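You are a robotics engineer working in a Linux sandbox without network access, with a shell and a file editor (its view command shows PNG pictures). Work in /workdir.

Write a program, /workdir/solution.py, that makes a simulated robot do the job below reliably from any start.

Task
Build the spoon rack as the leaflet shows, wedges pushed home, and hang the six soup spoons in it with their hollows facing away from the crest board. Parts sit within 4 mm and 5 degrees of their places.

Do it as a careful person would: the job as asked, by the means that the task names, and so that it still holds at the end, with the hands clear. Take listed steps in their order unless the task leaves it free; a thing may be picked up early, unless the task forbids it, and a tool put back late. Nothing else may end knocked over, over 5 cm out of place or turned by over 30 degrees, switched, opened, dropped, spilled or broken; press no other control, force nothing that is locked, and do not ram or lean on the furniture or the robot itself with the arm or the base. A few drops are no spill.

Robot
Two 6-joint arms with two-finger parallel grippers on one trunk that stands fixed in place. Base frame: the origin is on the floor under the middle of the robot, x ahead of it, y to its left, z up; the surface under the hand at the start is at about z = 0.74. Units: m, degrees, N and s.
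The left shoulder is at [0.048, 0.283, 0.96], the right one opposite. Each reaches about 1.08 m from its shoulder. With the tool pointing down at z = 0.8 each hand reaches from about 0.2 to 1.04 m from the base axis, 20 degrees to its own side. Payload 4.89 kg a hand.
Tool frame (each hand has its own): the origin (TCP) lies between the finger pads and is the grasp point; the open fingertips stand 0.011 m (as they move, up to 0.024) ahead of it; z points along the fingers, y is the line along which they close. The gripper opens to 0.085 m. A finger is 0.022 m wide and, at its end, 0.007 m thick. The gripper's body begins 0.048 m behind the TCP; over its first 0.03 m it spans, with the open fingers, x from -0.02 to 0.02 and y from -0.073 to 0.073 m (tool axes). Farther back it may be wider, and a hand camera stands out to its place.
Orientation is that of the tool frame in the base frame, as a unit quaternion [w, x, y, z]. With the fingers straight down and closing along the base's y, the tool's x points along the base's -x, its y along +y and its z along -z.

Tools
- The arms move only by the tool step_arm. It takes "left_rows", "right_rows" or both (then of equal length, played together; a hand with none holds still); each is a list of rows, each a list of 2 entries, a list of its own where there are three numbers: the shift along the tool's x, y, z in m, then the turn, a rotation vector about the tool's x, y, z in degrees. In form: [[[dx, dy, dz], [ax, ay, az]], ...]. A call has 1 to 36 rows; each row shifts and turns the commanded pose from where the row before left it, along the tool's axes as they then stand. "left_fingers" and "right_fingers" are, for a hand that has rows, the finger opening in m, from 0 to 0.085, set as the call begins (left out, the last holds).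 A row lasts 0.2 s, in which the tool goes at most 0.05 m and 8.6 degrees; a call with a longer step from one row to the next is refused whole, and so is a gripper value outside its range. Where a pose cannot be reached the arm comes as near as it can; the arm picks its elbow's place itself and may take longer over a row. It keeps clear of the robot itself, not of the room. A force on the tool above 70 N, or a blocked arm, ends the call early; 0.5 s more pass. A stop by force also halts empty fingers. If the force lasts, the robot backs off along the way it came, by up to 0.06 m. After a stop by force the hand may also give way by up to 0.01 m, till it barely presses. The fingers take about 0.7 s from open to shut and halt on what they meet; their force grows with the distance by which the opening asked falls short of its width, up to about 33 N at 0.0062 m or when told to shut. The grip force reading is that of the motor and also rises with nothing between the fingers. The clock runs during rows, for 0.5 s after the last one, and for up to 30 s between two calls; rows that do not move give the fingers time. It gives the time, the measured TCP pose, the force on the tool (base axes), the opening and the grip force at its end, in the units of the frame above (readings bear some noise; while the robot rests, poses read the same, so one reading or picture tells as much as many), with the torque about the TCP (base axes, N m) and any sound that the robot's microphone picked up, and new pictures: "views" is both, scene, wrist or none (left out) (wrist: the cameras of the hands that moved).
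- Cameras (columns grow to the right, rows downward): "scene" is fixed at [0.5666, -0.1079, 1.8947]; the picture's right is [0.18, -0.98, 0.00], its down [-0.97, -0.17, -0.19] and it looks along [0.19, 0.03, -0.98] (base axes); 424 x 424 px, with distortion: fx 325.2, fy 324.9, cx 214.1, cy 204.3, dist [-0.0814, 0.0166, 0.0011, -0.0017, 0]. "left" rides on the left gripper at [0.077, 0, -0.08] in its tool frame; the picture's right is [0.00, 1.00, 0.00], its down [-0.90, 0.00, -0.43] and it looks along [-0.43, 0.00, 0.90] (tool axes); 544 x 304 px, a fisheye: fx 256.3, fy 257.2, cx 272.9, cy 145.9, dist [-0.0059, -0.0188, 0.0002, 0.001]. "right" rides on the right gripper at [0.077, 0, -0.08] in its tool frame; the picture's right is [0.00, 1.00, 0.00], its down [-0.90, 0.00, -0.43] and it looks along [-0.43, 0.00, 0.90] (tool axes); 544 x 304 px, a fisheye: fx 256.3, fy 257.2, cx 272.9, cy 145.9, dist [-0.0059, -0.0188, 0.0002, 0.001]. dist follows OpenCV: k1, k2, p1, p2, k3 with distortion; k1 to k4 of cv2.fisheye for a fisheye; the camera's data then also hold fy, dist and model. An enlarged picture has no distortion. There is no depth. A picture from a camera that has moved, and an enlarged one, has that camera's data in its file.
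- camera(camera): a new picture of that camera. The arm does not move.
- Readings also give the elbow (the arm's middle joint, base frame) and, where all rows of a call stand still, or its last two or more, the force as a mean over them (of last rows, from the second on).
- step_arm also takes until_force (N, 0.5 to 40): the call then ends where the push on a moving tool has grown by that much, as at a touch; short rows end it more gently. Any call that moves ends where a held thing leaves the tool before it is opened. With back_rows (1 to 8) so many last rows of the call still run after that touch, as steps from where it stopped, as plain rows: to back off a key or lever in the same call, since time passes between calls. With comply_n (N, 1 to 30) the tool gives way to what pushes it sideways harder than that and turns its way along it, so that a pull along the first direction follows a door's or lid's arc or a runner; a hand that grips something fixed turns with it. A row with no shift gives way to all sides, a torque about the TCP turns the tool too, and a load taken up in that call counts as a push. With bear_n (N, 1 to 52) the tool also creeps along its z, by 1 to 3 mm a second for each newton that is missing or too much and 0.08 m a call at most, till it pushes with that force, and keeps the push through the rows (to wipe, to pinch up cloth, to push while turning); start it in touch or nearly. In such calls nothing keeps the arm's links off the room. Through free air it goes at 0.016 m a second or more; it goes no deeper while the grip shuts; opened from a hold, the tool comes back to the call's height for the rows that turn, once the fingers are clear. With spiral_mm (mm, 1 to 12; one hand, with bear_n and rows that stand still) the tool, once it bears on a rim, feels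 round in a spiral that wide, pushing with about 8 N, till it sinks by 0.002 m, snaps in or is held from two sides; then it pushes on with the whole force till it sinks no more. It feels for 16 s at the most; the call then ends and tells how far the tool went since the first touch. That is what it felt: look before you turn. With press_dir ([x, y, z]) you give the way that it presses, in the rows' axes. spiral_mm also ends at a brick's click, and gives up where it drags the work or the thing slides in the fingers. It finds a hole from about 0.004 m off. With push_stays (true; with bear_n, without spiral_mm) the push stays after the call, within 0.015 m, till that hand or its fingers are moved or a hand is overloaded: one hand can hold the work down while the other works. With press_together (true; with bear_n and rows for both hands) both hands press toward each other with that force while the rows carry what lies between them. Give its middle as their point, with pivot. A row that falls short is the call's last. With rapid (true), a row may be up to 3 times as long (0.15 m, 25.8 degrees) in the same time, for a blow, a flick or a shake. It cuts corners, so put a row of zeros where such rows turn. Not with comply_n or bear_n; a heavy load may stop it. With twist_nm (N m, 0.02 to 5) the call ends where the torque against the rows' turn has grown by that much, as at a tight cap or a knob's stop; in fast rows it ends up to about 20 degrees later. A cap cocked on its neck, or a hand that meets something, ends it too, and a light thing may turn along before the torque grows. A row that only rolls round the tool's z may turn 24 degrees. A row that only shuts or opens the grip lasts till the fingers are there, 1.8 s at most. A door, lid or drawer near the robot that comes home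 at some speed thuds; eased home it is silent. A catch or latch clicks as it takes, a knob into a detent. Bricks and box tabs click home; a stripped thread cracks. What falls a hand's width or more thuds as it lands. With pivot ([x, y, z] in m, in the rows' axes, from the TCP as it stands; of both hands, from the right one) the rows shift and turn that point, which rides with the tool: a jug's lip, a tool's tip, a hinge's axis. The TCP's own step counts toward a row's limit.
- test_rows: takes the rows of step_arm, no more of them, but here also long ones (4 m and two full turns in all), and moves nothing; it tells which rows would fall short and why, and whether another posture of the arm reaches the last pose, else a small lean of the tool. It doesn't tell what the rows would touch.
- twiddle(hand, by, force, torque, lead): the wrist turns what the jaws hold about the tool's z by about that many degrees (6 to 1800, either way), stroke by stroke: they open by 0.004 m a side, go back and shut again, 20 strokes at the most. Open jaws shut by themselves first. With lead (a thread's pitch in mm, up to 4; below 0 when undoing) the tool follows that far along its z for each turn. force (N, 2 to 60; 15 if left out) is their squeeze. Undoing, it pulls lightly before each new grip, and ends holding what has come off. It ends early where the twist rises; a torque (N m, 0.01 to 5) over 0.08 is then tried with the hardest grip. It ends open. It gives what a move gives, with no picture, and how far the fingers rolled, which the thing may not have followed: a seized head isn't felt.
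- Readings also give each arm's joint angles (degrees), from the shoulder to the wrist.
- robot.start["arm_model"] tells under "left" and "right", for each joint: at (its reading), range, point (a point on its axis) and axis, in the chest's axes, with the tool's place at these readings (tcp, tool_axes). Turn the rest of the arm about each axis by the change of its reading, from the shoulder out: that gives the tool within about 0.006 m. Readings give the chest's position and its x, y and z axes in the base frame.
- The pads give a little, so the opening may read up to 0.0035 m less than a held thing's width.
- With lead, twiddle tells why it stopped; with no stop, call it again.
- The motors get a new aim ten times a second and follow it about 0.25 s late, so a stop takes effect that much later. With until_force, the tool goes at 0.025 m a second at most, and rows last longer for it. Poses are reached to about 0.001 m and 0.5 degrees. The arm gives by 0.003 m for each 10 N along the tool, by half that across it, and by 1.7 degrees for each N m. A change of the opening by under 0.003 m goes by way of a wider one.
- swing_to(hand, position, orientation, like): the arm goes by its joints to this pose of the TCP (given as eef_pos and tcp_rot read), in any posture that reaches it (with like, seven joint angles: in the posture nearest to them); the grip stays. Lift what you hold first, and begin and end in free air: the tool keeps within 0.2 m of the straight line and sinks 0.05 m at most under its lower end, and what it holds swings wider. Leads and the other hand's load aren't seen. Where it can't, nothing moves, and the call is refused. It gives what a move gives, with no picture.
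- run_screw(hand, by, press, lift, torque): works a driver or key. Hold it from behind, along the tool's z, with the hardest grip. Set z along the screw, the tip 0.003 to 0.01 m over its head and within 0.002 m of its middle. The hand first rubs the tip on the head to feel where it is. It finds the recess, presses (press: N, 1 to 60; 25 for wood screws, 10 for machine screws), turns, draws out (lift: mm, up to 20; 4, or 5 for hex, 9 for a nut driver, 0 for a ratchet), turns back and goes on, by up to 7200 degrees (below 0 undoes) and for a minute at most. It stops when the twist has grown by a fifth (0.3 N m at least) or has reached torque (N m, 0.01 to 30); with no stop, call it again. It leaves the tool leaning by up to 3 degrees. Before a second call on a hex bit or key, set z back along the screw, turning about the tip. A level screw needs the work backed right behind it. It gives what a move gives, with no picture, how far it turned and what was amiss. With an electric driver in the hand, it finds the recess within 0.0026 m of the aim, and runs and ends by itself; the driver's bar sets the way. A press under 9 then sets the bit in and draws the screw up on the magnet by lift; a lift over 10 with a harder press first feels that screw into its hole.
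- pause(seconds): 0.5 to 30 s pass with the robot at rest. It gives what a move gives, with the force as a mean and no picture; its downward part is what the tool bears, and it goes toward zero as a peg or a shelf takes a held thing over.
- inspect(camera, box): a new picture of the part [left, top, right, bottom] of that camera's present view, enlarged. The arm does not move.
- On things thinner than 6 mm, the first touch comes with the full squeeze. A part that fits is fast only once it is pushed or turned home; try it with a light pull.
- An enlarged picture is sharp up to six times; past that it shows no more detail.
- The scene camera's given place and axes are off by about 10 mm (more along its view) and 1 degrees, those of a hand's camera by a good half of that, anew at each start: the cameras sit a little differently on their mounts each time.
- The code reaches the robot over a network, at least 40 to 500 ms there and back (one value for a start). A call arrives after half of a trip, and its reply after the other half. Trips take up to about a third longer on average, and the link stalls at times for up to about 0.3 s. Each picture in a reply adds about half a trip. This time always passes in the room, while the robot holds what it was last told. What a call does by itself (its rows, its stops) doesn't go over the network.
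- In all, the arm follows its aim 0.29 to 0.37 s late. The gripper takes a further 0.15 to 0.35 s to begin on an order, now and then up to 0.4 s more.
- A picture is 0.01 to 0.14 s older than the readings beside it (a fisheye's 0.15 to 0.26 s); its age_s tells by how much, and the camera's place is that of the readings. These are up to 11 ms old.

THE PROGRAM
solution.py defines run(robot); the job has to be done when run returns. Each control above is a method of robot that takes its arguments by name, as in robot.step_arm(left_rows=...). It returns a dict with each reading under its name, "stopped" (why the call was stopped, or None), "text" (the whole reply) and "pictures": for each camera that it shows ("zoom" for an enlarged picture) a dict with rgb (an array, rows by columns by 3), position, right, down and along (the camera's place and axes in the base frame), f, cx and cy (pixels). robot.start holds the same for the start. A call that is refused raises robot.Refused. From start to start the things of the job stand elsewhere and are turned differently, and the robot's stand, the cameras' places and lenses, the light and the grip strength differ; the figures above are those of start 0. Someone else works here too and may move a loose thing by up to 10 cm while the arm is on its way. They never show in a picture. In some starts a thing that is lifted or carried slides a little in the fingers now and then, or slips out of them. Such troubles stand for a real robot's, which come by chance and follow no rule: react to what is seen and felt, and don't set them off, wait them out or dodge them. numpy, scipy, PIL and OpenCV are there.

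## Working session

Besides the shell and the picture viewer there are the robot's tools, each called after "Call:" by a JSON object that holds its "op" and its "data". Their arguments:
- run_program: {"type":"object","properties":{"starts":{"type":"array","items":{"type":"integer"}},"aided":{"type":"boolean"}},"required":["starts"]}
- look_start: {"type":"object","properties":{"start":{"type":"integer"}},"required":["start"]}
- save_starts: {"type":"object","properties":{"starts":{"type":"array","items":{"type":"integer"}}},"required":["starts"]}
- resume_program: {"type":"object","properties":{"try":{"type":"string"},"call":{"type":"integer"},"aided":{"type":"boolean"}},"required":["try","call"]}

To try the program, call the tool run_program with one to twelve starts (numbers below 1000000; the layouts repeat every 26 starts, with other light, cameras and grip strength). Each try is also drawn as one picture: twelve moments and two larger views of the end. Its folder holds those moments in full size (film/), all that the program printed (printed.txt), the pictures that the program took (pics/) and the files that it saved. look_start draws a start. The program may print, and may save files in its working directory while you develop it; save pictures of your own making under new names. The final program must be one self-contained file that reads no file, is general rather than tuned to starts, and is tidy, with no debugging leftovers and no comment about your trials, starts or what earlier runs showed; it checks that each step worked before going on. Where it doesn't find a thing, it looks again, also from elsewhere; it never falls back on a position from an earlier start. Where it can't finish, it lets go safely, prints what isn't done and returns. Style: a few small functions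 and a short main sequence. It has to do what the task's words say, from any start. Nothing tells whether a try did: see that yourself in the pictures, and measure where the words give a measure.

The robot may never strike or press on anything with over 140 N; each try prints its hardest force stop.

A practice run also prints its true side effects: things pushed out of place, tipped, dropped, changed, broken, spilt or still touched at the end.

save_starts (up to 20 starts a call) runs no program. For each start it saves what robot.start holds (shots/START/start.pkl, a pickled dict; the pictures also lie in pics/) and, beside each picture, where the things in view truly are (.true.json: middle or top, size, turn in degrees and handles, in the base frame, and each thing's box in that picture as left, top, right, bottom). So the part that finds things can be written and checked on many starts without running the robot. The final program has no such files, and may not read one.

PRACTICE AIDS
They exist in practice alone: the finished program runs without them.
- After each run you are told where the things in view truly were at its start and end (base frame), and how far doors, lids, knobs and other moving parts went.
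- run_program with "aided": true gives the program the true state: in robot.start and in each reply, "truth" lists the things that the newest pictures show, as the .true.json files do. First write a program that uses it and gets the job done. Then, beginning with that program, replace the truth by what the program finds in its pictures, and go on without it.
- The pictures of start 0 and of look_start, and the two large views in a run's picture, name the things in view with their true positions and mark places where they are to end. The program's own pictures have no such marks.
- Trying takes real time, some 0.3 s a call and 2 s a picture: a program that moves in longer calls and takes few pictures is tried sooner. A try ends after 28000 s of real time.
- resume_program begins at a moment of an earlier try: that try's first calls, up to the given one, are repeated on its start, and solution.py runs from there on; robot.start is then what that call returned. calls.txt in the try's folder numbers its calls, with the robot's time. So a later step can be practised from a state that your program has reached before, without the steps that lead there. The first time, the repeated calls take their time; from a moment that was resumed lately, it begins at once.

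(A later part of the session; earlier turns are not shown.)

Call:
{"op": "run_program", "data": {"starts": [142,143,144,145,146,147,148,149,150,151,152,153], "aided": true}}

```text
start 142: the program ran to its end; ended at 1326 s after 553 calls; force stops 0; side effects: rack side0 on the floor; rack side1 on the floor; rack shelf0 on the floor; rack wedge0 on the floor; rack wedge1 on the floor; rack shelf1 on the floor; picture: runs/024_start142/film.png
truly, at the start (base frame, m): rack foot middle [0.849, 0.008, 0.751], turned -98.0 degrees; rack side middle [0.899, 0.202, 0.852], turned -97.0 degrees; rack side middle [0.909, 0.282, 0.852], turned -97.0 degrees; rack shelf middle [0.63, -0.043, 0.76], turned -90.0 degrees; wedge middle [0.775, 0.188, 0.746], turned -113.0 degrees; wedge middle [0.763, 0.307, 0.746], turned 174.0 degrees; rack shelf middle [0.705, -0.043, 0.76], turned -90.0 degrees; wedge middle [0.681, 0.346, 0.746], turned -121.0 degrees; wedge middle [0.765, 0.454, 0.746], turned 86.0 degrees; crest board middle [0.916, 0.362, 0.791], turned -7.0 degrees; short cherry soup spoon middle [0.878, -0.229, 0.76], turned 10.0 degrees; short cherry soup spoon middle [0.891, -0.306, 0.76], turned 10.0 degrees; short cherry soup spoon middle [0.94, -0.442, 0.755], turned 75.0 degrees; long ash soup spoon middle [0.722, -0.515, 0.746], turned 18.0 degrees; long ash soup spoon middle [0.675, -0.292, 0.759], turned -56.0 degrees; long ash soup spoon middle [0.718, -0.416, 0.76], turned 2.0 degrees
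truly, at the end (base frame, m): rack foot middle [0.832, 0.026, 0.751], turned -81.0 degrees; rack side middle [-0.094, 0.277, 0.081], turned -120.0 degrees; rack side middle [0.018, 0.442, 0.078], turned -120.0 degrees; rack shelf middle [-0.079, 0.376, 0.014], turned -123.0 degrees; wedge middle [0.436, 1.039, 0.006], turned -116.0 degrees; wedge middle [0.173, 0.473, 0.006], turned 6.0 degrees; rack shelf middle [-0.018, 0.343, 0.038], turned -119.0 degrees; wedge middle [0.126, 0.388, 0.006], turned -75.0 degrees; crest board middle [0.943, -0.097, 0.76], turned -83.0 degrees; short cherry soup spoon middle [0.876, -0.243, 0.76], turned 18.0 degrees; short cherry soup spoon middle [0.891, -0.306, 0.76], turned 10.0 degrees; short cherry soup spoon middle [0.94, -0.442, 0.755], turned 75.0 degrees; long ash soup spoon middle [0.722, -0.515, 0.746], turned 18.0 degrees; long ash soup spoon middle [0.675, -0.292, 0.759], turned -56.0 degrees; long ash soup spoon middle [0.718, -0.416, 0.76], turned 2.0 degrees; rack post middle [0.697, 0.584, 0.795], turned 176.0 degrees
giving up: the rack is not where it was
not in place: the crest board, a long spoon, a long spoon, a long spoon, a short spoon, a short spoon, a short spoon

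start 143: the program ran to its end; ended at 1364 s after 566 calls; force stops 0; side effects: none; picture: runs/024_start143/film.png
truly, at the start (base frame, m): rack foot middle [0.664, -0.565, 0.751], turned -134.0 degrees; rack side middle [0.799, -0.372, 0.852], turned -132.0 degrees; rack side middle [0.852, -0.312, 0.852], turned -132.0 degrees; rack shelf middle [0.535, -0.381, 0.76], turned 48.0 degrees; wedge middle [0.778, -0.467, 0.746], turned -46.0 degrees; wedge middle [0.947, -0.58, 0.746], turned -21.0 degrees; rack shelf middle [0.54, -0.473, 0.76], turned -136.0 degrees; wedge middle [0.974, -0.184, 0.746], turned 98.0 degrees; wedge middle [0.697, -0.329, 0.746], turned -134.0 degrees; crest board middle [0.904, -0.251, 0.791], turned -42.0 degrees; short cherry soup spoon middle [0.538, -0.749, 0.75], turned 41.0 degrees; short cherry soup spoon middle [0.423, -0.824, 0.76], turned -49.0 degrees; short cherry soup spoon middle [0.328, -0.876, 0.755], turned 39.0 degrees; long ash soup spoon middle [0.407, -0.605, 0.76], turned -43.0 degrees; long ash soup spoon middle [0.354, -0.662, 0.76], turned -43.0 degrees; long ash soup spoon middle [0.272, -0.732, 0.758], turned 156.0 degrees
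truly, at the end (base frame, m): rack foot middle [0.664, -0.566, 0.751], turned -134.0 degrees; rack side middle [0.596, -0.639, 0.847], turned -134.0 degrees; rack side middle [0.735, -0.496, 0.847], turned -134.0 degrees; rack shelf middle [0.675, -0.576, 0.906], turned 46.0 degrees; wedge middle [0.566, -0.61, 0.868], turned -134.0 degrees; wedge middle [0.605, -0.647, 0.918], turned -134.0 degrees; rack shelf middle [0.636, -0.538, 0.856], turned -134.0 degrees; wedge middle [0.743, -0.505, 0.918], turned 46.0 degrees; wedge middle [0.705, -0.467, 0.868], turned 46.0 degrees; crest board middle [0.704, -0.606, 0.956], turned 46.0 degrees; short cherry soup spoon middle [0.674, -0.499, 0.861], turned -41.0 degrees; short cherry soup spoon middle [0.597, -0.578, 0.861], turned -50.0 degrees; short cherry soup spoon middle [0.635, -0.538, 0.861], turned -37.0 degrees; long ash soup spoon middle [0.635, -0.614, 0.906], turned -41.0 degrees; long ash soup spoon middle [0.712, -0.536, 0.907], turned -9.0 degrees; long ash soup spoon middle [0.673, -0.574, 0.906], turned -146.0 degrees
the rack is built and the spoons hang in it

start 144: the program ran to its end; ended at 1632 s after 564 calls; force stops 0; side effects: none; picture: runs/024_start144/film.png
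truly, at the start (base frame, m): rack foot middle [0.855, -0.113, 0.751], turned -95.0 degrees; rack side middle [0.898, 0.142, 0.852], turned -97.0 degrees; rack side middle [0.908, 0.221, 0.852], turned -97.0 degrees; rack shelf middle [0.643, -0.063, 0.76], turned -97.0 degrees; wedge middle [0.663, 0.135, 0.746], turned 83.0 degrees; wedge middle [0.884, 0.367, 0.746], turned -7.0 degrees; rack shelf middle [0.718, -0.072, 0.76], turned -97.0 degrees; wedge middle [0.756, 0.204, 0.746], turned -44.0 degrees; wedge middle [0.653, 0.388, 0.746], turned -115.0 degrees; crest board middle [0.915, 0.301, 0.791], turned -7.0 degrees; short cherry soup spoon middle [0.776, -0.567, 0.746], turned 156.0 degrees; short cherry soup spoon middle [0.93, -0.412, 0.76], turned -7.0 degrees; short cherry soup spoon middle [0.938, -0.529, 0.751], turned -74.0 degrees; long ash soup spoon middle [0.889, -0.309, 0.76], turned 168.0 degrees; long ash soup spoon middle [0.75, -0.389, 0.76], turned -7.0 degrees; long ash soup spoon middle [0.74, -0.467, 0.76], turned -7.0 degrees
truly, at the end (base frame, m): rack foot middle [0.853, -0.063, 0.751], turned -83.0 degrees; rack side middle [0.866, -0.162, 0.847], turned -83.0 degrees; rack side middle [0.843, 0.036, 0.847], turned -83.0 degrees; rack shelf middle [0.867, -0.062, 0.906], turned -83.0 degrees; wedge middle [0.824, -0.166, 0.869], turned -83.0 degrees; wedge middle [0.878, -0.16, 0.918], turned -83.0 degrees; rack shelf middle [0.813, -0.068, 0.856], turned -83.0 degrees; wedge middle [0.855, 0.037, 0.918], turned 97.0 degrees; wedge middle [0.801, 0.03, 0.869], turned 97.0 degrees; crest board middle [0.908, -0.056, 0.956], turned -83.0 degrees; short cherry soup spoon middle [0.811, -0.068, 0.861], turned 5.0 degrees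; short cherry soup spoon middle [0.82, -0.123, 0.86], turned 24.0 degrees; short cherry soup spoon middle [0.806, -0.013, 0.86], turned 32.0 degrees; long ash soup spoon middle [0.866, -0.062, 0.906], turned 109.0 degrees; long ash soup spoon middle [0.873, -0.116, 0.906], turned 26.0 degrees; long ash soup spoon middle [0.858, -0.007, 0.906], turned 132.0 degrees
the rack is built and the spoons hang in it

start 145: the program ran to its end; ended at 1603 s after 649 calls; force stops 0; side effects: none; picture: runs/024_start145/film.png
truly, at the start (base frame, m): rack foot middle [0.9, 0.036, 0.751], turned -172.0 degrees; rack side middle [0.852, 0.2, 0.852], turned -91.0 degrees; rack side middle [0.854, 0.28, 0.852], turned -91.0 degrees; rack shelf middle [0.67, 0.138, 0.758], turned 88.0 degrees; wedge middle [0.667, 0.138, 0.746], turned 180.0 degrees; wedge middle [0.741, 0.28, 0.746], turned 126.0 degrees; rack shelf middle [0.72, -0.066, 0.76], turned -93.0 degrees; wedge middle [0.952, 0.416, 0.746], turned 104.0 degrees; wedge middle [0.657, 0.453, 0.746], turned -179.0 degrees; crest board middle [0.854, 0.36, 0.791], turned -1.0 degrees; short cherry soup spoon middle [0.848, -0.144, 0.746], turned 72.0 degrees; short cherry soup spoon middle [0.879, -0.299, 0.755], turned 127.0 degrees; short cherry soup spoon middle [0.915, -0.509, 0.746], turned 24.0 degrees; long ash soup spoon middle [0.69, -0.263, 0.76], turned 5.0 degrees; long ash soup spoon middle [0.697, -0.341, 0.76], turned 5.0 degrees; long ash soup spoon middle [0.772, -0.466, 0.746], turned -116.0 degrees
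truly, at the end (base frame, m): rack foot middle [0.855, -0.01, 0.751], turned 101.0 degrees; rack side middle [0.877, -0.108, 0.847], turned -79.0 degrees; rack side middle [0.838, 0.089, 0.847], turned -79.0 degrees; rack shelf middle [0.87, -0.007, 0.906], turned 101.0 degrees; wedge middle [0.835, -0.115, 0.869], turned -79.0 degrees; wedge middle [0.888, -0.105, 0.918], turned -78.0 degrees; rack shelf middle [0.816, -0.017, 0.856], turned -79.0 degrees; wedge middle [0.797, 0.08, 0.869], turned 101.0 degrees; wedge middle [0.85, 0.09, 0.918], turned 101.0 degrees; crest board middle [0.91, 0.0, 0.956], turned -79.0 degrees; short cherry soup spoon middle [0.804, 0.036, 0.86], turned 4.0 degrees; short cherry soup spoon middle [0.825, -0.072, 0.861], turned -81.0 degrees; short cherry soup spoon middle [0.814, -0.018, 0.86], turned 22.0 degrees; long ash soup spoon middle [0.88, -0.061, 0.906], turned -177.0 degrees; long ash soup spoon middle [0.857, 0.047, 0.907], turned 9.0 degrees; long ash soup spoon middle [0.87, -0.007, 0.906], turned 84.0 degrees
the rack is built and the spoons hang in it

start 146: the program ran to its end; ended at 1319 s after 540 calls; force stops 0; side effects: none; picture: runs/024_start146/film.png
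truly, at the start (base frame, m): rack foot middle [0.596, 0.615, 0.751], turned -34.0 degrees; rack side middle [0.452, 0.763, 0.852], turned -50.0 degrees; rack side middle [0.4, 0.825, 0.852], turned -50.0 degrees; rack shelf middle [0.453, 0.432, 0.76], turned -51.0 degrees; wedge middle [0.291, 0.971, 0.746], turned 101.0 degrees; wedge middle [0.293, 0.613, 0.746], turned -51.0 degrees; rack shelf middle [0.511, 0.486, 0.76], turned -47.0 degrees; wedge middle [0.319, 0.714, 0.746], turned 44.0 degrees; wedge middle [0.124, 0.866, 0.746], turned 21.0 degrees; crest board middle [0.348, 0.885, 0.791], turned 40.0 degrees; short cherry soup spoon middle [0.813, 0.45, 0.76], turned 46.0 degrees; short cherry soup spoon middle [0.87, 0.396, 0.76], turned 46.0 degrees; short cherry soup spoon middle [0.919, 0.309, 0.76], turned -9.0 degrees; long ash soup spoon middle [0.659, 0.358, 0.76], turned 46.0 degrees; long ash soup spoon middle [0.715, 0.303, 0.76], turned 46.0 degrees; long ash soup spoon middle [0.828, 0.162, 0.746], turned -123.0 degrees
truly, at the end (base frame, m): rack foot middle [0.595, 0.615, 0.751], turned -34.0 degrees; rack side middle [0.68, 0.561, 0.847], turned -34.0 degrees; rack side middle [0.514, 0.672, 0.847], turned -34.0 degrees; rack shelf middle [0.604, 0.627, 0.906], turned -34.0 degrees; wedge middle [0.491, 0.637, 0.868], turned 148.0 degrees; wedge middle [0.521, 0.682, 0.918], turned 146.0 degrees; rack shelf middle [0.573, 0.581, 0.856], turned -34.0 degrees; wedge middle [0.656, 0.526, 0.868], turned -34.0 degrees; wedge middle [0.686, 0.571, 0.918], turned -34.0 degrees; crest board middle [0.627, 0.661, 0.956], turned -34.0 degrees; short cherry soup spoon middle [0.618, 0.55, 0.861], turned 59.0 degrees; short cherry soup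 spoon middle [0.527, 0.612, 0.861], turned 50.0 degrees; short cherry soup spoon middle [0.573, 0.581, 0.861], turned 59.0 degrees; long ash soup spoon middle [0.557, 0.656, 0.907], turned 52.0 degrees; long ash soup spoon middle [0.603, 0.626, 0.906], turned -128.0 degrees; shelf rest middle [0.484, 0.461, 0.747], turned -47.0 degrees
the rack is built and the spoons hang in it

start 147: the program ran to its end; ended at 1658 s after 591 calls; force stops 0; side effects: none; picture: runs/024_start147/film.png
truly, at the start (base frame, m): rack foot middle [0.875, -0.043, 0.751], turned -72.0 degrees; rack side middle [0.912, 0.216, 0.852], turned -111.0 degrees; rack side middle [0.94, 0.291, 0.852], turned -111.0 degrees; rack shelf middle [0.626, -0.036, 0.76], turned -91.0 degrees; wedge middle [0.723, 0.425, 0.746], turned -12.0 degrees; wedge middle [0.744, 0.301, 0.746], turned 59.0 degrees; rack shelf middle [0.701, -0.038, 0.76], turned -91.0 degrees; wedge middle [0.702, 0.147, 0.746], turned 109.0 degrees; wedge middle [0.653, 0.289, 0.746], turned -35.0 degrees; crest board middle [0.968, 0.366, 0.791], turned -21.0 degrees; short cherry soup spoon middle [0.773, -0.486, 0.746], turned -171.0 degrees; short cherry soup spoon middle [0.942, -0.276, 0.76], turned -179.0 degrees; short cherry soup spoon middle [0.901, -0.489, 0.746], turned -78.0 degrees; long ash soup spoon middle [0.687, -0.249, 0.76], turned 5.0 degrees; long ash soup spoon middle [0.693, -0.327, 0.76], turned 5.0 degrees; long ash soup spoon middle [0.7, -0.405, 0.76], turned 5.0 degrees
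truly, at the end (base frame, m): rack foot middle [0.827, 0.018, 0.751], turned -80.0 degrees; rack side middle [0.846, -0.08, 0.847], turned -80.0 degrees; rack side middle [0.812, 0.117, 0.847], turned -80.0 degrees; rack shelf middle [0.841, 0.02, 0.906], turned -80.0 degrees; wedge middle [0.824, 0.118, 0.918], turned 100.0 degrees; wedge middle [0.771, 0.109, 0.868], turned 101.0 degrees; rack shelf middle [0.788, 0.011, 0.856], turned -80.0 degrees; wedge middle [0.805, -0.087, 0.868], turned -80.0 degrees; wedge middle [0.858, -0.078, 0.918], turned -81.0 degrees; crest board middle [0.882, 0.027, 0.956], turned -80.0 degrees; short cherry soup spoon middle [0.787, 0.011, 0.861], turned 19.0 degrees; short cherry soup spoon middle [0.797, -0.044, 0.861], turned 14.0 degrees; short cherry soup spoon middle [0.778, 0.065, 0.86], turned 14.0 degrees; long ash soup spoon middle [0.85, -0.034, 0.906], turned -109.0 degrees; long ash soup spoon middle [0.829, 0.074, 0.906], turned 37.0 degrees; long ash soup spoon middle [0.838, 0.02, 0.906], turned -73.0 degrees
the rack is built and the spoons hang in it

start 148: the program ran to its end; ended at 1389 s after 574 calls; force stops 0; side effects: none; picture: runs/024_start148/film.png
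truly, at the start (base frame, m): rack foot middle [0.843, -0.088, 0.751], turned -94.0 degrees; rack side middle [0.836, 0.178, 0.852], turned -92.0 degrees; rack side middle [0.839, 0.258, 0.852], turned -92.0 degrees; rack shelf middle [0.616, 0.001, 0.758], turned 94.0 degrees; wedge middle [0.745, 0.122, 0.746], turned 102.0 degrees; wedge middle [0.726, 0.292, 0.746], turned 132.0 degrees; rack shelf middle [0.698, -0.1, 0.76], turned -88.0 degrees; wedge middle [0.715, 0.195, 0.746], turned 14.0 degrees; wedge middle [1.003, 0.102, 0.746], turned 41.0 degrees; crest board middle [0.84, 0.338, 0.791], turned -2.0 degrees; short cherry soup spoon middle [0.889, -0.264, 0.76], turned 1.0 degrees; short cherry soup spoon middle [0.906, -0.365, 0.76], turned 6.0 degrees; short cherry soup spoon middle [0.914, -0.443, 0.76], turned 6.0 degrees; long ash soup spoon middle [0.702, -0.293, 0.76], turned 2.0 degrees; long ash soup spoon middle [0.704, -0.371, 0.76], turned 2.0 degrees; long ash soup spoon middle [0.82, -0.539, 0.746], turned -12.0 degrees
truly, at the end (base frame, m): rack foot middle [0.843, -0.087, 0.751], turned -94.0 degrees; rack side middle [0.837, -0.187, 0.847], turned -94.0 degrees; rack side middle [0.852, 0.013, 0.847], turned -94.0 degrees; rack shelf middle [0.857, -0.088, 0.906], turned 86.0 degrees; wedge middle [0.795, -0.183, 0.868], turned -94.0 degrees; wedge middle [0.864, 0.011, 0.918], turned 88.0 degrees; rack shelf middle [0.802, -0.084, 0.856], turned -94.0 degrees; wedge middle [0.81, 0.015, 0.868], turned 86.0 degrees; wedge middle [0.849, -0.186, 0.918], turned -94.0 degrees; crest board middle [0.898, -0.09, 0.956], turned -94.0 degrees; short cherry soup spoon middle [0.798, -0.139, 0.861], turned -16.0 degrees; short cherry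 soup spoon middle [0.8, -0.084, 0.86], turned 3.0 degrees; short cherry soup spoon middle [0.806, -0.029, 0.86], turned -12.0 degrees; long ash soup spoon middle [0.851, -0.143, 0.906], turned 120.0 degrees; long ash soup spoon middle [0.858, -0.033, 0.906], turned 146.0 degrees; long ash soup spoon middle [0.855, -0.088, 0.906], turned 71.0 degrees
the rack is built and the spoons hang in it

start 149: the program ran to its end; ended at 1662 s after 643 calls; force stops 0; side effects: none; picture: runs/024_start149/film.png
truly, at the start (base frame, m): rack foot middle [0.871, -0.042, 0.751], turned -95.0 degrees; rack side middle [0.837, 0.18, 0.852], turned -90.0 degrees; rack side middle [0.837, 0.26, 0.852], turned -90.0 degrees; rack shelf middle [0.653, -0.055, 0.76], turned -85.0 degrees; wedge middle [0.668, 0.328, 0.746], turned 76.0 degrees; wedge middle [0.716, 0.444, 0.746], turned -80.0 degrees; rack shelf middle [0.728, -0.049, 0.76], turned -85.0 degrees; wedge middle [0.875, 0.433, 0.746], turned 68.0 degrees; wedge middle [0.999, 0.191, 0.746], turned 85.0 degrees; crest board middle [0.835, 0.34, 0.791], turned 0.0 degrees; short cherry soup spoon middle [0.92, -0.266, 0.76], turned 0.0 degrees; short cherry soup spoon middle [0.921, -0.344, 0.76], turned 0.0 degrees; short cherry soup spoon middle [0.905, -0.456, 0.757], turned -162.0 degrees; long ash soup spoon middle [0.712, -0.271, 0.76], turned -2.0 degrees; long ash soup spoon middle [0.699, -0.375, 0.76], turned -167.0 degrees; long ash soup spoon middle [0.671, -0.469, 0.746], turned -12.0 degrees
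truly, at the end (base frame, m): rack foot middle [0.84, -0.002, 0.751], turned -84.0 degrees; rack side middle [0.853, -0.101, 0.847], turned -84.0 degrees; rack side middle [0.832, 0.097, 0.847], turned -84.0 degrees; rack shelf middle [0.854, -0.001, 0.906], turned -84.0 degrees; wedge middle [0.79, 0.092, 0.868], turned 96.0 degrees; wedge middle [0.811, -0.105, 0.869], turned -83.0 degrees; rack shelf middle [0.801, -0.006, 0.856], turned -84.0 degrees; wedge middle [0.865, -0.099, 0.918], turned -84.0 degrees; wedge middle [0.844, 0.097, 0.918], turned 96.0 degrees; crest board middle [0.896, 0.004, 0.956], turned -84.0 degrees; short cherry soup spoon middle [0.807, -0.061, 0.86], turned 12.0 degrees; short cherry soup spoon middle [0.794, 0.048, 0.86], turned 32.0 degrees; short cherry soup spoon middle [0.8, -0.006, 0.861], turned 10.0 degrees; long ash soup spoon middle [0.858, -0.056, 0.906], turned 29.0 degrees; long ash soup spoon middle [0.846, 0.054, 0.907], turned 0.0 degrees; long ash soup spoon middle [0.853, -0.001, 0.906], turned -177.0 degrees
the rack is built and the spoons hang in it

start 150: the program ran to its end; ended at 422 s after 167 calls; force stops 0; side effects: none; picture: runs/024_start150/film.png
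truly, at the start (base frame, m): rack foot middle [0.908, -0.041, 0.751], turned -89.0 degrees; rack side middle [0.873, 0.154, 0.852], turned -91.0 degrees; rack side middle [0.875, 0.234, 0.852], turned -91.0 degrees; rack shelf middle [0.684, -0.099, 0.76], turned -95.0 degrees; wedge middle [0.749, 0.108, 0.746], turned 37.0 degrees; wedge middle [0.721, 0.173, 0.746], turned 28.0 degrees; rack shelf middle [0.759, -0.106, 0.76], turned -95.0 degrees; wedge middle [0.684, 0.331, 0.746], turned -127.0 degrees; wedge middle [0.777, 0.397, 0.746], turned -177.0 degrees; crest board middle [0.875, 0.314, 0.791], turned -1.0 degrees; short cherry soup spoon middle [0.846, -0.269, 0.746], turned 103.0 degrees; short cherry soup spoon middle [0.92, -0.388, 0.76], turned -1.0 degrees; short cherry soup spoon middle [0.903, -0.499, 0.752], turned 82.0 degrees; long ash soup spoon middle [0.753, -0.485, 0.76], turned 5.0 degrees; long ash soup spoon middle [0.712, -0.354, 0.76], turned 121.0 degrees; long ash soup spoon middle [0.756, -0.566, 0.746], turned -173.0 degrees
truly, at the end (base frame, m): rack foot middle [0.906, -0.071, 0.751], turned -90.0 degrees; rack side middle [0.873, 0.154, 0.852], turned -91.0 degrees; rack side middle [0.875, 0.234, 0.852], turned -91.0 degrees; rack shelf middle [0.684, -0.099, 0.76], turned -95.0 degrees; wedge middle [0.749, 0.108, 0.746], turned 37.0 degrees; wedge middle [0.721, 0.173, 0.746], turned 28.0 degrees; rack shelf middle [0.759, -0.106, 0.76], turned -95.0 degrees; wedge middle [0.684, 0.331, 0.746], turned -127.0 degrees; wedge middle [0.777, 0.397, 0.746], turned -177.0 degrees; crest board middle [0.875, 0.314, 0.791], turned -1.0 degrees; short cherry soup spoon middle [0.975, -0.245, 0.746], turned 158.0 degrees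; short cherry soup spoon middle [0.92, -0.388, 0.76], turned -1.0 degrees; short cherry soup spoon middle [0.903, -0.499, 0.752], turned 82.0 degrees; long ash soup spoon middle [0.753, -0.485, 0.76], turned 5.0 degrees; long ash soup spoon middle [0.712, -0.354, 0.76], turned 121.0 degrees; long ash soup spoon middle [0.756, -0.566, 0.746], turned -173.0 degrees
giving up: the fingers did not get hold of the foot
not in place: a side, a side, the lower shelf, the upper shelf, a wedge, a wedge, a wedge, a wedge, the crest board, a long spoon, a long spoon, a long spoon, a short spoon, a short spoon, a short spoon

start 151: the program ran to its end; ended at 1601 s after 560 calls; force stops 0; side effects: none; picture: runs/024_start151/film.png
truly, at the start (base frame, m): rack foot middle [0.869, -0.016, 0.751], turned -88.0 degrees; rack side middle [0.956, 0.191, 0.852], turned -63.0 degrees; rack side middle [0.92, 0.262, 0.852], turned -63.0 degrees; rack shelf middle [0.643, 0.024, 0.76], turned -96.0 degrees; wedge middle [0.764, 0.225, 0.746], turned 148.0 degrees; wedge middle [0.637, 0.264, 0.746], turned -71.0 degrees; rack shelf middle [0.736, -0.026, 0.76], turned -90.0 degrees; wedge middle [0.725, 0.409, 0.746], turned -2.0 degrees; wedge middle [0.738, 0.155, 0.746], turned 124.0 degrees; crest board middle [0.882, 0.333, 0.791], turned 27.0 degrees; short cherry soup spoon middle [0.884, -0.208, 0.746], turned -168.0 degrees; short cherry soup spoon middle [0.892, -0.35, 0.76], turned 3.0 degrees; short cherry soup spoon middle [0.915, -0.474, 0.754], turned -104.0 degrees; long ash soup spoon middle [0.721, -0.294, 0.76], turned -4.0 degrees; long ash soup spoon middle [0.716, -0.372, 0.76], turned -4.0 degrees; long ash soup spoon middle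 [0.726, -0.468, 0.76], turned 13.0 degrees
truly, at the end (base frame, m): rack foot middle [0.869, -0.016, 0.751], turned -88.0 degrees; rack side middle [0.874, -0.116, 0.847], turned -88.0 degrees; rack side middle [0.868, 0.084, 0.847], turned -88.0 degrees; rack shelf middle [0.884, -0.016, 0.906], turned -88.0 degrees; wedge middle [0.826, 0.082, 0.868], turned 92.0 degrees; wedge middle [0.832, -0.116, 0.868], turned -88.0 degrees; rack shelf middle [0.83, -0.017, 0.856], turned -88.0 degrees; wedge middle [0.88, 0.083, 0.918], turned 92.0 degrees; wedge middle [0.886, -0.115, 0.918], turned -88.0 degrees; crest board middle [0.925, -0.014, 0.956], turned -88.0 degrees; short cherry soup spoon middle [0.83, -0.017, 0.861], turned 5.0 degrees; short cherry soup spoon middle [0.831, -0.072, 0.86], turned 10.0 degrees; short cherry soup spoon middle [0.827, 0.038, 0.86], turned -6.0 degrees; long ash soup spoon middle [0.884, -0.071, 0.906], turned 32.0 degrees; long ash soup spoon middle [0.881, 0.039, 0.906], turned 157.0 degrees; long ash soup spoon middle [0.881, -0.017, 0.906], turned 86.0 degrees
the rack is built and the spoons hang in it

start 152: the program ran to its end; ended at 16 s after 8 calls; force stops 0; side effects: none; picture: runs/024_start152/film.png
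truly, at the start (base frame, m): rack foot middle [0.943, -0.005, 0.751], turned -3.0 degrees; rack side middle [0.862, 0.146, 0.852], turned -121.0 degrees; rack side middle [0.903, 0.215, 0.852], turned -121.0 degrees; rack shelf middle [0.644, -0.074, 0.76], turned -90.0 degrees; wedge middle [0.723, 0.196, 0.746], turned 91.0 degrees; wedge middle [0.63, 0.116, 0.746], turned 5.0 degrees; rack shelf middle [0.736, 0.015, 0.759], turned -85.0 degrees; wedge middle [0.605, 0.057, 0.746], turned 72.0 degrees; wedge middle [0.764, 0.381, 0.746], turned -28.0 degrees; crest board middle [0.942, 0.285, 0.791], turned -31.0 degrees; short cherry soup spoon middle [0.889, -0.312, 0.76], turned 0.0 degrees; short cherry soup spoon middle [0.888, -0.186, 0.746], turned -10.0 degrees; short cherry soup spoon middle [0.899, -0.418, 0.76], turned -27.0 degrees; long ash soup spoon middle [0.699, -0.294, 0.757], turned 4.0 degrees; long ash soup spoon middle [0.717, -0.412, 0.76], turned -4.0 degrees; long ash soup spoon middle [0.716, -0.549, 0.751], turned 121.0 degrees
truly, at the end (base frame, m): rack foot middle [0.943, -0.005, 0.751], turned -3.0 degrees; rack side middle [0.862, 0.146, 0.852], turned -121.0 degrees; rack side middle [0.903, 0.215, 0.852], turned -121.0 degrees; rack shelf middle [0.644, -0.074, 0.76], turned -90.0 degrees; wedge middle [0.723, 0.196, 0.746], turned 91.0 degrees; wedge middle [0.63, 0.116, 0.746], turned 5.0 degrees; rack shelf middle [0.736, 0.015, 0.759], turned -85.0 degrees; wedge middle [0.605, 0.057, 0.746], turned 72.0 degrees; wedge middle [0.764, 0.381, 0.746], turned -28.0 degrees; crest board middle [0.942, 0.285, 0.791], turned -31.0 degrees; short cherry soup spoon middle [0.889, -0.312, 0.76], turned 0.0 degrees; short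 cherry soup spoon middle [0.888, -0.186, 0.746], turned -10.0 degrees; short cherry soup spoon middle [0.899, -0.418, 0.76], turned -27.0 degrees; long ash soup spoon middle [0.699, -0.294, 0.757], turned 4.0 degrees; long ash soup spoon middle [0.717, -0.412, 0.76], turned -4.0 degrees; long ash soup spoon middle [0.716, -0.549, 0.751], turned 121.0 degrees
giving up: the right arm was stopped: stopped in row 1 (right hand): the arm was blocked (forearm on something outside); the commanded pose is now the measured one
not in place: a side, a side, the lower shelf, the upper shelf, a wedge, a wedge, a wedge, a wedge, the crest board, a long spoon, a long spoon, a long spoon, a short spoon, a short spoon, a short spoon

start 153: the program ran to its end; ended at 1709 s after 638 calls; force stops 0; side effects: none; picture: runs/024_start153/film.png
truly, at the start (base frame, m): rack foot middle [0.917, -0.109, 0.751], turned -74.0 degrees; rack side middle [0.996, 0.132, 0.852], turned -63.0 degrees; rack side middle [0.96, 0.203, 0.852], turned -63.0 degrees; rack shelf middle [0.694, -0.08, 0.76], turned -90.0 degrees; wedge middle [0.799, 0.118, 0.746], turned -155.0 degrees; wedge middle [0.837, 0.444, 0.746], turned -49.0 degrees; rack shelf middle [0.769, -0.08, 0.76], turned -90.0 degrees; wedge middle [0.732, 0.117, 0.746], turned 109.0 degrees; wedge middle [0.736, 0.342, 0.746], turned -113.0 degrees; crest board middle [0.921, 0.273, 0.791], turned 27.0 degrees; short cherry soup spoon middle [0.924, -0.364, 0.76], turned -3.0 degrees; short cherry soup spoon middle [0.758, -0.557, 0.746], turned 0.0 degrees; short cherry soup spoon middle [0.955, -0.558, 0.751], turned 89.0 degrees; long ash soup spoon middle [0.747, -0.303, 0.76], turned -2.0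 degrees; long ash soup spoon middle [0.744, -0.381, 0.76], turned -2.0 degrees; long ash soup spoon middle [0.742, -0.459, 0.76], turned -2.0 degrees
truly, at the end (base frame, m): rack foot middle [0.887, -0.057, 0.751], turned -94.0 degrees; rack side middle [0.882, -0.157, 0.847], turned -94.0 degrees; rack side middle [0.895, 0.042, 0.847], turned -94.0 degrees; rack shelf middle [0.9, -0.059, 0.906], turned -94.0 degrees; wedge middle [0.907, 0.041, 0.918], turned 84.0 degrees; wedge middle [0.894, -0.157, 0.918], turned -94.0 degrees; rack shelf middle [0.846, -0.055, 0.856], turned -94.0 degrees; wedge middle [0.84, -0.154, 0.869], turned -94.0 degrees; wedge middle [0.853, 0.044, 0.868], turned 86.0 degrees; crest board middle [0.943, -0.061, 0.956], turned 86.0 degrees; short cherry soup spoon middle [0.849, 0.0, 0.86], turned 1.0 degrees; short cherry soup spoon middle [0.763, -0.625, 0.746], turned -4.0 degrees; short cherry soup spoon middle [0.843, -0.11, 0.861], turned -7.0 degrees; long ash soup spoon middle [0.895, -0.113, 0.906], turned 113.0 degrees; long ash soup spoon middle [0.904, -0.004, 0.906], turned 169.0 degrees; long ash soup spoon middle [0.898, -0.058, 0.906], turned -179.0 degrees
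the rack is built and the spoons hang in it
```

```bash
cd /workdir; python dev/sum.py 024 | grep -v "^    we" | cut -c1-420; grep -n -A75 "== fill 8" runs/024_start142/log.txt | cut -c1-190 | head -110
```

```text
142 t=1326 L16> 0:L20 1:L0 2:L0[shelf slipped out of left hand](rev) 2:L0+ 3:L10+++(rev) 4:R40 5:L40 6:L0>[wedge slipped out of left hand](rev) 6:L12>R10 7:L0 8:L30gL30[BIASED crest][rack is not where it was](rev) 8:[rack is not where it was](rev) 8:[rack is not where it was](rev) 8:[rack is not where it was] end cpu149
143 t=1364 R0> 0:R0 1:R0 2:R10 3:R0(rev) 4:R40 5:R10 6:R0>R0 7:R12t>R0 8:R0[BIASED crest]gR0 9:R20 10:R10 11:R32b>R10 12:R20 13:R0>R10 14:R32b>R20 end cpu133
144 t=1632 L16> 0:L40 1:L10 2:R0 3:R20(rev) 4:R10 5:L40 6:L0>R0 7:L10 8:L40 9:R0 10:R0 11:R10 12:R0>L10 13:R16>L10 14:R40t>L10 end cpu130
145 t=1603 R20>L16> 0:L30 1:L0 2:L0 3:L20(rev) 4:R40 5:L20^ 6:L0>R40 7:L0++[wedge has turned in fingers](rev) 7:L0 8:L40 9:R10 10:R10 11:R24>[long slipped out of right hand](rev) 11:R12>L10 12:R10 13:L10 14:R33t>L10 end cpu158
146 t=1319  0:L0 1:L0 2:L0 3:L10(rev) 4:L40 5:L20 6:L0 7:L40 8:L0 9:L10 10:L20 11:L0>L10 12:L20 13:L32b>[fingers did not get hold of short ](rev) 13:L20 14:L10>L20{reach}[left arm was stopped: out of reach](rev) 14: end cpu141
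147 t=1658 L16> 0:L20 1:L10 2:L0 3:L10(rev) 4:R10 5:L40 6:L0>R10 7:L0 8:L30[BIASED crest]gL30g 9:R0 10:R0 11:R10 12:R0>R10 13:R16>R10 14:R40t>R10 end cpu143
148 t=1389 R0>R45> 0:R30 1:L10 2:R0 3:R10+(rev) 4:R10 5:L20 6:R0 7:L12>L30 8:L60 9:R0 10:R0 11:R24t>L10 12:L10 13:R10 14:R10 end cpu117
149 t=1662 R16> 0:L20 1:L0 2:L0 3:L20(rev) 4:L0>R40 5:L40 6:L0>R10 7:L24>L0 8:L40 9:R0 10:R10 11:R32>L10 12:R0>L10 13:R0>L10 14:{rake}[no grip brings short nearer to its pla](rev) 14:R32tb>[short slipped out of right hand](rev) 14:L20 end cpu185
150 t=422 R40>R16>[fingers did not get hold of foot](rev)R16>[fingers did not get hold of foot](rev)R16>[fingers did not get hold of foot](rev)R16>[fingers did not get hold of foot] end cpu92
151 t=1601  0:L30 1:L10 2:R0 3:R30(rev) 4:[wedge is not where it was](rev) 4:L0>[fingers did not get hold of wedge](rev) 4:R40 5:L40 6:R20 7:L20 8:L50 9:R0 10:R0 11:R24t>L10 12:R10 13:R24>L10 14:R10>L20 end cpu150
152 t=16 [right arm was stopped: stopped in row ][right arm was stopped: stopped in row ][right arm was stopped: stopped in row ][right arm was stopped: stopped in row ] end cpu3
153 t=1709 L16> 0:L40 1:L20 2:R0 3:R30(rev) 4:R20 5:L40 6:L0>R10 7:L40 8:R50 9:R0 10:R0 11:R10 12:R40 13:R0>L10 14:[short is not where it was](rev) 14:R45t>[fingers did not get hold of short ](rev) 14:R45t>[fingers did not get hold of short ](rev) 14:{rake}[no grip brings short nearer to its pla][SKIPPED a short ](rev) end cpu200
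827:== fill 8 the crest board #446 cpu123
828- - locate crest board [916.2 361.4 791. ] #446 cpu123
829-     r #447 t979 n17   at [ 470.9 -286.  1114.7] err [-0.6  0.  -2.1] 0.3 F [-1.   0.1 -0.2] w0.3   
830-     l #448 t982 n11   at [882.5 397.2 944.7] err [2.4 3.3 0.1] 0.1 F [ 0.4  0.  -0.9] w0.1   
831-     l #450 t986 n13   at [927.4 452.5 925. ] err [-1.   0.1  1.7] 0.1 F [ 0.4 -0.7 -0.5] w0.1   
832-   fit stand+ [133, 134] sup 0.84 seen 614 [-0.3  0.2  0.   0.  -0.  -0.1]  
833-   fit crest board [133, 134] sup 0.85 seen 305 [-0.3 -0.   0.1 -0.3  0.  -0. ] TRUE-belief [-0.2  0.3 -0.1] yaw -0.3 tilt 0/0 
834- - grasp crest board left w8 at[ 6  0 43] lean30 tw0 bank0 cam[-1.  0.] cost 0.3 to seat #451 cpu123
835-     l #452 t994 n32 open 32.0  at [890.9 364.2 845.7] err [-0.  -0.7  0.5] 0.1 F [-0.4  0.1 -0.2] w32.0   
836-   fit crest board [135] sup 0.83 seen 75 [ 0.1  0.1 -0.2  0.  -0.2  0. ] TRUE-belief [-0.4  0.2  0.1] yaw -0.3 tilt 0/0 
837-     l #454 t997 n7  {'until_force': 5} at [904.5 362.7 821.9] err [ 1.  -0.6 -1.1] 0.2 F [-0.6  0.1 -0.1] w32.0   
838-     l #455 t998 n1  {'until_force': 5} at [903.6 363.9 823. ] err [ 0.5  0.2 -0.5] 0.3 F [-0.5  0.3 -0.2] w32.0   
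839-     l #456 t1000 n5  {'until_force': 5} at [909.  362.6 811.5] err [-1.  -0.2  0.1] 0.3 F [-0.3  0.1  1.2] w32.0   
840-     l #457 t1001 n1  {'until_force': 5} at [911.8 363.  810.4] err [-0.   0.4 -0.1] 0.3 F [-0.1  0.9 -1. ] w32.0   
841-     l #458 t1001 n1  {'until_force': 5} at [911.7 361.7 810.4] err [ 0.6 -0.5 -0.3] 0.5 F [ 0.  -0.7  0.1] w32.0   
842-     l #459 t1002 n1  {'until_force': 5} at [911.1 362.7 810.6] err [ 0.5  0.1 -0.2] 0.3 F [ 1.2  1.2 -0.1] w32.0   
843-     l #460 t1004 n1 open 0.0  at [911.1 362.7 810.6] err [ 0.5  0.1 -0.2] 0.3 F [ 0.3  0.4 -0.4] w8.3   
844-     l #461 t1006 n6   at [910.2 361.9 845.4] err [-0.4 -0.7  0.6] 0.2 F [ 1.3 -0.5 -1.1] w8.3   
845- - insert  #461 cpu123
846-     carry z [87, 95, 108, 124, 153, 213, 249, 267, 297, 328]
847-     l #462 t1007 n30  {'until_force': 2.5} at [912.5 356.3 853.3] err [-0.6  0.4  0.1] 0.5 F [-1.2  0.4 -1.7] w8.3 stopped in row 5 (left hand): the force on the tool changed by as much
848- - regrip  #462 cpu124
849-     l #463 t1009 n6   at [912.7 355.6 887.4] err [-0.1 -0.5  0.1] 0.7 F [ 0.1 -1.1 -0.6] w8.3   
850-     carry z [83, 85, 88, 92, 99, 112, 150, 214, 255, 278, 318, 291, 266]
851-     l #465 t1018 n37   at [ 882.8   28.6 1070.3] err [ 0.5 -0.3 -0.2] 0.3 F [ 0.8  0.6 -1.6] w8.3   
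852-     carry z [263, 253, 243, 234, 224, 214, 204, 194, 184, 175, 165]
853-     l #467 t1022 n42  {'until_force': 2.5} at [ 884.5   28.6 1032. ] err [ 2.  -0.2 -0.2] 0.4 F [-1.2  0.7 -0.6] w8.3 stopped in row 18 (left hand): the force on the tool changed by as 
854-     l #468 t1024 n1 open 13.0  at [ 885.    29.1 1032.1] err [ 2.5  0.3 -0.1] 0.5 F [0.3 1.2 0. ] w13.0   
855-   fit foot+ [136] sup 0.76 seen 465 [-1.4 -0.3 -0.   0.   0.  -0. ] TRUE-belief [-0.  -1.2 -0. ] yaw 0.2 tilt 0/0 
856-   fit crest board [136] sup 0.53 seen 72 [-6.7 -0.3  0.   0.3  0.  -0. ] TRUE-belief [ 1.1 -1.1 14. ] yaw 1.2 tilt 7/0 
857-   fit crest board [136] sup 0.79 seen 67 [ 1.8  0.3  0.  -1.2 -0.   0. ] TRUE-belief [-0.5  7.3 -1. ] yaw 1.2 tilt 7/1 
858-   fit crest board [136] sup 0.67 seen 44 [-5.2  0.1  0.  -1.   0.   0. ] TRUE-belief [  0.5   0.4 -26. ] yaw 1.2 tilt 7/1 
859-     l #470 t1026 n1 open 18.0  at [ 885.    29.1 1032.1] err [ 2.5  0.3 -0.1] 0.5 F [-0.3  0.5  0. ] w18.4   
860-     l #471 t1028 n4   at [ 881.7   48.2 1067.5] err [ 1.5 -0.5  0.7] 0.5 F [-0.5 -0.9  0.1] w18.4   
861- - verify crest board #472 cpu124
862-     l #473 t1033 n19   at [ 862.4   37.2 1084.4] err [ 1.4 -0.3  1.3] 0.3 F [0.8 0.4 0.1] w18.4   
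863-   fit foot+ [137, 138] sup 0.71 seen 1449 [-0.1  0.1 -0.   0.  -0.   0. ] TRUE-belief [-0.1 -1.3 -0. ] yaw 0.2 tilt 0/0 
864-   fit crest board [137, 138] sup 0.64 seen 325 [-1.4  3.2 -4.2  4.4 -6.   0.8] TRUE-belief [-2.7  2.3 18.1] yaw 0.6 tilt 7/7 
865-   fit crest board [137, 138] sup 0.87 seen 274 [-4.4  1.6  6.   0.7 -7.1  0.8] TRUE-belief [-0.7 -0.5  1.9] yaw 0.4 tilt 7/7 
866-   fit crest board [137, 138] sup 0.87 seen 274 [-4.5  1.6  0.3  0.6 -7.   0.8] TRUE-belief [-0.7 -0.5  1.7] yaw 0.4 tilt 7/7 
867-   fit crest board [137, 138] sup 0.88 seen 274 [-4.6  1.6 -5.6  0.6 -7.   0.8] TRUE-belief [-0.7 -0.7  1.6] yaw 0.4 tilt 7/7 
868-     l #475 t1038 n15   at [ 480.5  508.3 1115.4] err [-2.9 -1.4 -1.4] 0.3 F [ 0.5 -0.4 -0.8] w18.4   
869-     r #476 t1043 n17   at [ 854.5  -57.6 1054.2] err [-1.4 -1.7  0.6] 0.2 F [-0.3  0.7 -0.1] w0.3   
870-   fit foot+ [138, 139] sup 0.66 seen 1780 [ 0.2 -0.  -0.   0.  -0.   0. ] TRUE-belief [-0.1 -1.1 -0. ] yaw 0.2 tilt 0/0 
871-   fit crest board [138, 139] sup 0.72 seen 406 [ 7.4  1.2 14.8  0.8 -4.   1.2] TRUE-belief [-1.7 11.4 -0.8] yaw 0.0 tilt 7/4 
872-   fit crest board [138, 139] sup 0.80 seen 387 [-5.1  1.1  7.5  0.7 -6.7  0.9] TRUE-belief [-0.  -1.   0.5] yaw 0.3 tilt 7/7 
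873-   fit crest board [138, 139] sup 0.79 seen 387 [-5.1  0.9  2.2  0.8 -6.4  1. ] TRUE-belief [ 0.1 -0.9 -0.2] yaw 0.2 tilt 7/6 
874-   fit crest board [138, 139] sup 0.84 seen 386 [-5.2  0.6 -2.8  0.9 -6.1  1.1] TRUE-belief [ 0.4 -0.9 -1.2] yaw 0.1 tilt 7/6 
875-     r #478 t1048 n17   at [ 471.4 -286.  1112.3] err [-0.1 -0.  -4.5] 0.1 F [-0.1  0.8  0.1] w0.3   
876-     l #479 t1052 n14   at [ 826.8   87.4 1056.7] err [ 0.8 -0.9  3.1] 0.4 F [ 1.3  0.4 -0.5] w18.4   
877-   fit foot+ [139, 140] sup 0.62 seen 1939 [-0.3  0.2 -0.   0.  -0.  -0.1] TRUE-belief [-0.2 -1.4 -0. ] yaw 0.3 tilt 0/0 
878-   fit crest board [139, 140] sup 0.50 seen 439 [ 0.2  2.8  2.7 -0.3  0.9  1.8] TRUE-belief [-2.6  3.9 11.3] yaw -0.5 tilt 7/1 
879-   fit crest board [139, 140] sup 0.79 seen 446 [-4.8  0.7  8.4  0.9 -6.3  1. ] TRUE-belief [ 0.1 -0.9 -0.4] yaw 0.3 tilt 7/6 
880-   fit crest board [139, 140] sup 0.80 seen 446 [-4.8  0.7  2.5  1.  -6.3  1.1] TRUE-belief [ 0.1 -0.9 -0.5] yaw 0.3 tilt 7/6 
881-   fit crest board [139, 140] sup 0.79 seen 446 [-4.8  0.6 -3.4  1.  -6.2  1.1] TRUE-belief [ 0.2 -0.8 -0.6] yaw 0.2 tilt 7/6 
882-  TRUE rack: bo[ -5.1  57.  208. ] y1 t7
883- - locate crest board [882.9  29.9 970.5] #480 cpu127
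884-     l #481 t1056 n8   at [ 855.6   86.  1118. ] err [ 0.7 -0.3 -0.8] 0.4 F [ 0.3  0.4 -0.3] w18.4   
885-     l #483 t1060 n12   at [ 917.8  156.9 1064.2] err [ 1.1  0.6 -0.3] 0.3 F [ 0.1 -0.1  0.3] w18.4   
886-   fit crest board [141, 142] sup 0.73 seen 347 [-0.1  0.1 -0.   0.   0.  -0.3] TRUE-belief [-0.7 -1.1 -0.5] yaw 0.5 tilt 7/6 
887- - grasp crest board left w8 at[ 6  0 43] lean30 tw0 bank0 cam[-1.  0.] cost 0.3 to seat #484 cpu127
888-     l #485 t1069 n36 open 32.0  at [ 879.9   61.8 1020.8] err [ 0.3  0.7 -0.8] 0.3 F [-0.1 -0.2  0.2] w32.4   
889-   fit crest board [143] sup 0.84 seen 74 [ 0.1  0.1 -0.5  0.1 -0.1  0. ] TRUE-belief [-0.8 -1.  -0.1] yaw 0.5 tilt 7/6 
890-     l #487 t1072 n7  {'until_force': 5} at [ 881.6   44.9 1000.7] err [ 0.3 -0.5 -0.3] 0.3 F [0.2 0.2 0.6] w32.4   
891-     l #488 t1074 n5  {'until_force': 5} at [882.5  37.1 988.8] err [ 0.1 -0.1 -0.9] 0.3 F [ 0.  -0.3 -0.1] w32.4   
892-     l #489 t1075 n1 open 0.0  at [882.5  37.  988.8] err [ 0.1 -0.2 -0.9] 0.3 F [ 0.5  0.3 -0.4] w8.1   
893-     l #490 t1077 n6   at [ 882.8   37.2 1022.8] err [ 0.4  0.  -0.9] 0.3 F [-0.1 -1.6 -5.6] w8.1   
894- - insert  #490 cpu127
895-     l #491 t1078 n3  {'until_force': 2.5} at [ 883.6   29.7 1041.3] err [ 1.4 -0.2 -1.6] 0.5 F [-0.5 -1.  -6.8] w8.1   
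896-!! BIASED crest
897- - peck 6 0 #491 cpu127
898-   fit foot+ [144] sup 0.25 seen 189 [-0.2  1.1 -0.  -0.  -0.  -0.6] TRUE-belief [ 2.7  5.2 -0. ] yaw 1.9 tilt 0/0 
899-!! TROUBLE the rack is not where it was
900-== review  #492 cpu127
901-     carry z [286, 299, 281, 265, 227, 174, 139, 144, 223, 284, 357]
902-     l #493 t1087 n31   at [ 485.8  510.7 1117.9] err [2.4 1.  1.1] 1.0 F [ 0.5  0.1 -5.8] w8.1   
--
912:== fill 8 the crest board #507 cpu136
913- - insert  #507 cpu136
914-     r #508 t1119 n23   at [ 469.5 -288.7 1112. ] err [-2.  -2.7 -4.8] 0.4 F [-0.2 -0.6  0.4] w0.3   
915-     carry z [344, 286, 193, 132, 117, 147, 186, 228, 248, 261, 280, 312, 303]
916-     l #510 t1161 n38  {'until_force': 2.5} at [ 775.6   22.2 1046.3] err [-1.1  0.2  3.4] 0.1 F [-0.3  0.7 -0.7] w8.1   
917- - peck 0 0 #510 cpu136
918-   fit foot+ [152] sup 0.24 seen 344 [-1.4 -0.9  0.   0.  -0.  -0.3] TRUE-belief [-1.8  1.5 -0. ] yaw 0.5 tilt 0/0 
919-!! TROUBLE the rack is not where it was
920-== review  #511 cpu136
921-     carry z [284, 282, 279, 277, 275, 271, 184, 125, 205, 261, 336]
922-     l #512 t1169 n32   at [ 483.3  510.5 1114. ] err [-0.1  0.8 -2.8] 0.2 F [ 0.5 -0.3 -1.9] w8.1   
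923-     r #513 t1172 n12   at [ 844.8 -411.1 1028.3] err [ 2.5 -1.2 -0.3] 0.3 F [0.2 0.4 0.2] w0.3   
924-     r #515 t1175 n7   at [ 693.1 -309.7 1060.5] err [1.4 2.6 1.8] 0.4 F [ 0.  -0.8  0.7] w0.3   
925-     r #517 t1178 n5   at [ 868.2 -209.6 1026.1] err [-0.  -2.9 -0.5] 0.1 F [-0.4 -0.1 -0.5] w0.3   
926-     r #519 t1181 n5   at [ 727.9  -65.  1049.1] err [ 0.9  1.  -0.9] 0.2 F [ 0.2  1.  -0.3] w0.3   
927-     r #521 t1184 n5   at [ 863.8   74.4 1016.8] err [-2.2 -1.7 -2.8] 0.3 F [ 1.   0.3 -0.2] w0.3   
928-     r #523 t1186 n5   at [ 718.9  221.5 1041.9] err [ 2.1  0.5 -2.8] 0.5 F [-1.1  0.7 -0.6] w0.3   
929-     r #525 t1191 n14   at [ 472.  -285.5 1118.7] err [0.5 0.5 1.9] 0.2 F [-0.3  0.5 -0.9] w0.3   
930-     carry z [338, 317, 293, 270, 251, 232, 217, 224, 230, 236, 242, 248, 255, 261, 268, 275, 283, 293]
931-     l #526 t1195 n18   at [ 890.5  519.4 1050.7] err [-0.3 -0.5  3.2] 0.1 F [ 0.8 -0.7 -1.1] w8.1   
932-  found lo[ 723 -514  747] lo[ 719 -415  759] lo[ 676 -292  759] sh[ 878 -229  761] sh[ 940 -442  755] sh[ 892 -305  761] sp[ 892 -305  743] sp[ 720 -338  743]
933-== build  #527 cpu143
934:== fill 8 the crest board #527 cpu143
935- - insert  #527 cpu143
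936-     carry z [279, 228, 189, 156, 132, 116, 120, 125, 192, 269, 348]
937-     l #529 t1241 n44  {'until_force': 2.5} at [ 776.9   22.9 1046.5] err [0.6 0.9 3.6] 0.3 F [ 0.2 -0.8 -1.5] w8.1   
938- - peck 0 0 #529 cpu143
939-   fit foot+ [160] sup 0.26 seen 330 [-1.6 -0.9  0.   0.  -0.  -0.5] TRUE-belief [-1.5  1.6  0. ] yaw 0.6 tilt 0/0 
940-!! TROUBLE the rack is not where it was
941-== review  #530 cpu143
942-     carry z [284, 282, 279, 277, 274, 271, 180, 127, 206, 262, 336]
943-     l #531 t1249 n32   at [ 482.   509.  1114.1] err [-1.4 -0.7 -2.7] 0.3 F [ 0.2  0.1 -0.1] w8.1   
944-     r #532 t1251 n6   at [ 671.  -393.6 1058.8] err [ 0.1 -0.4  1.5] 0.4 F [0.5 0.1 0.2] w0.3   
```

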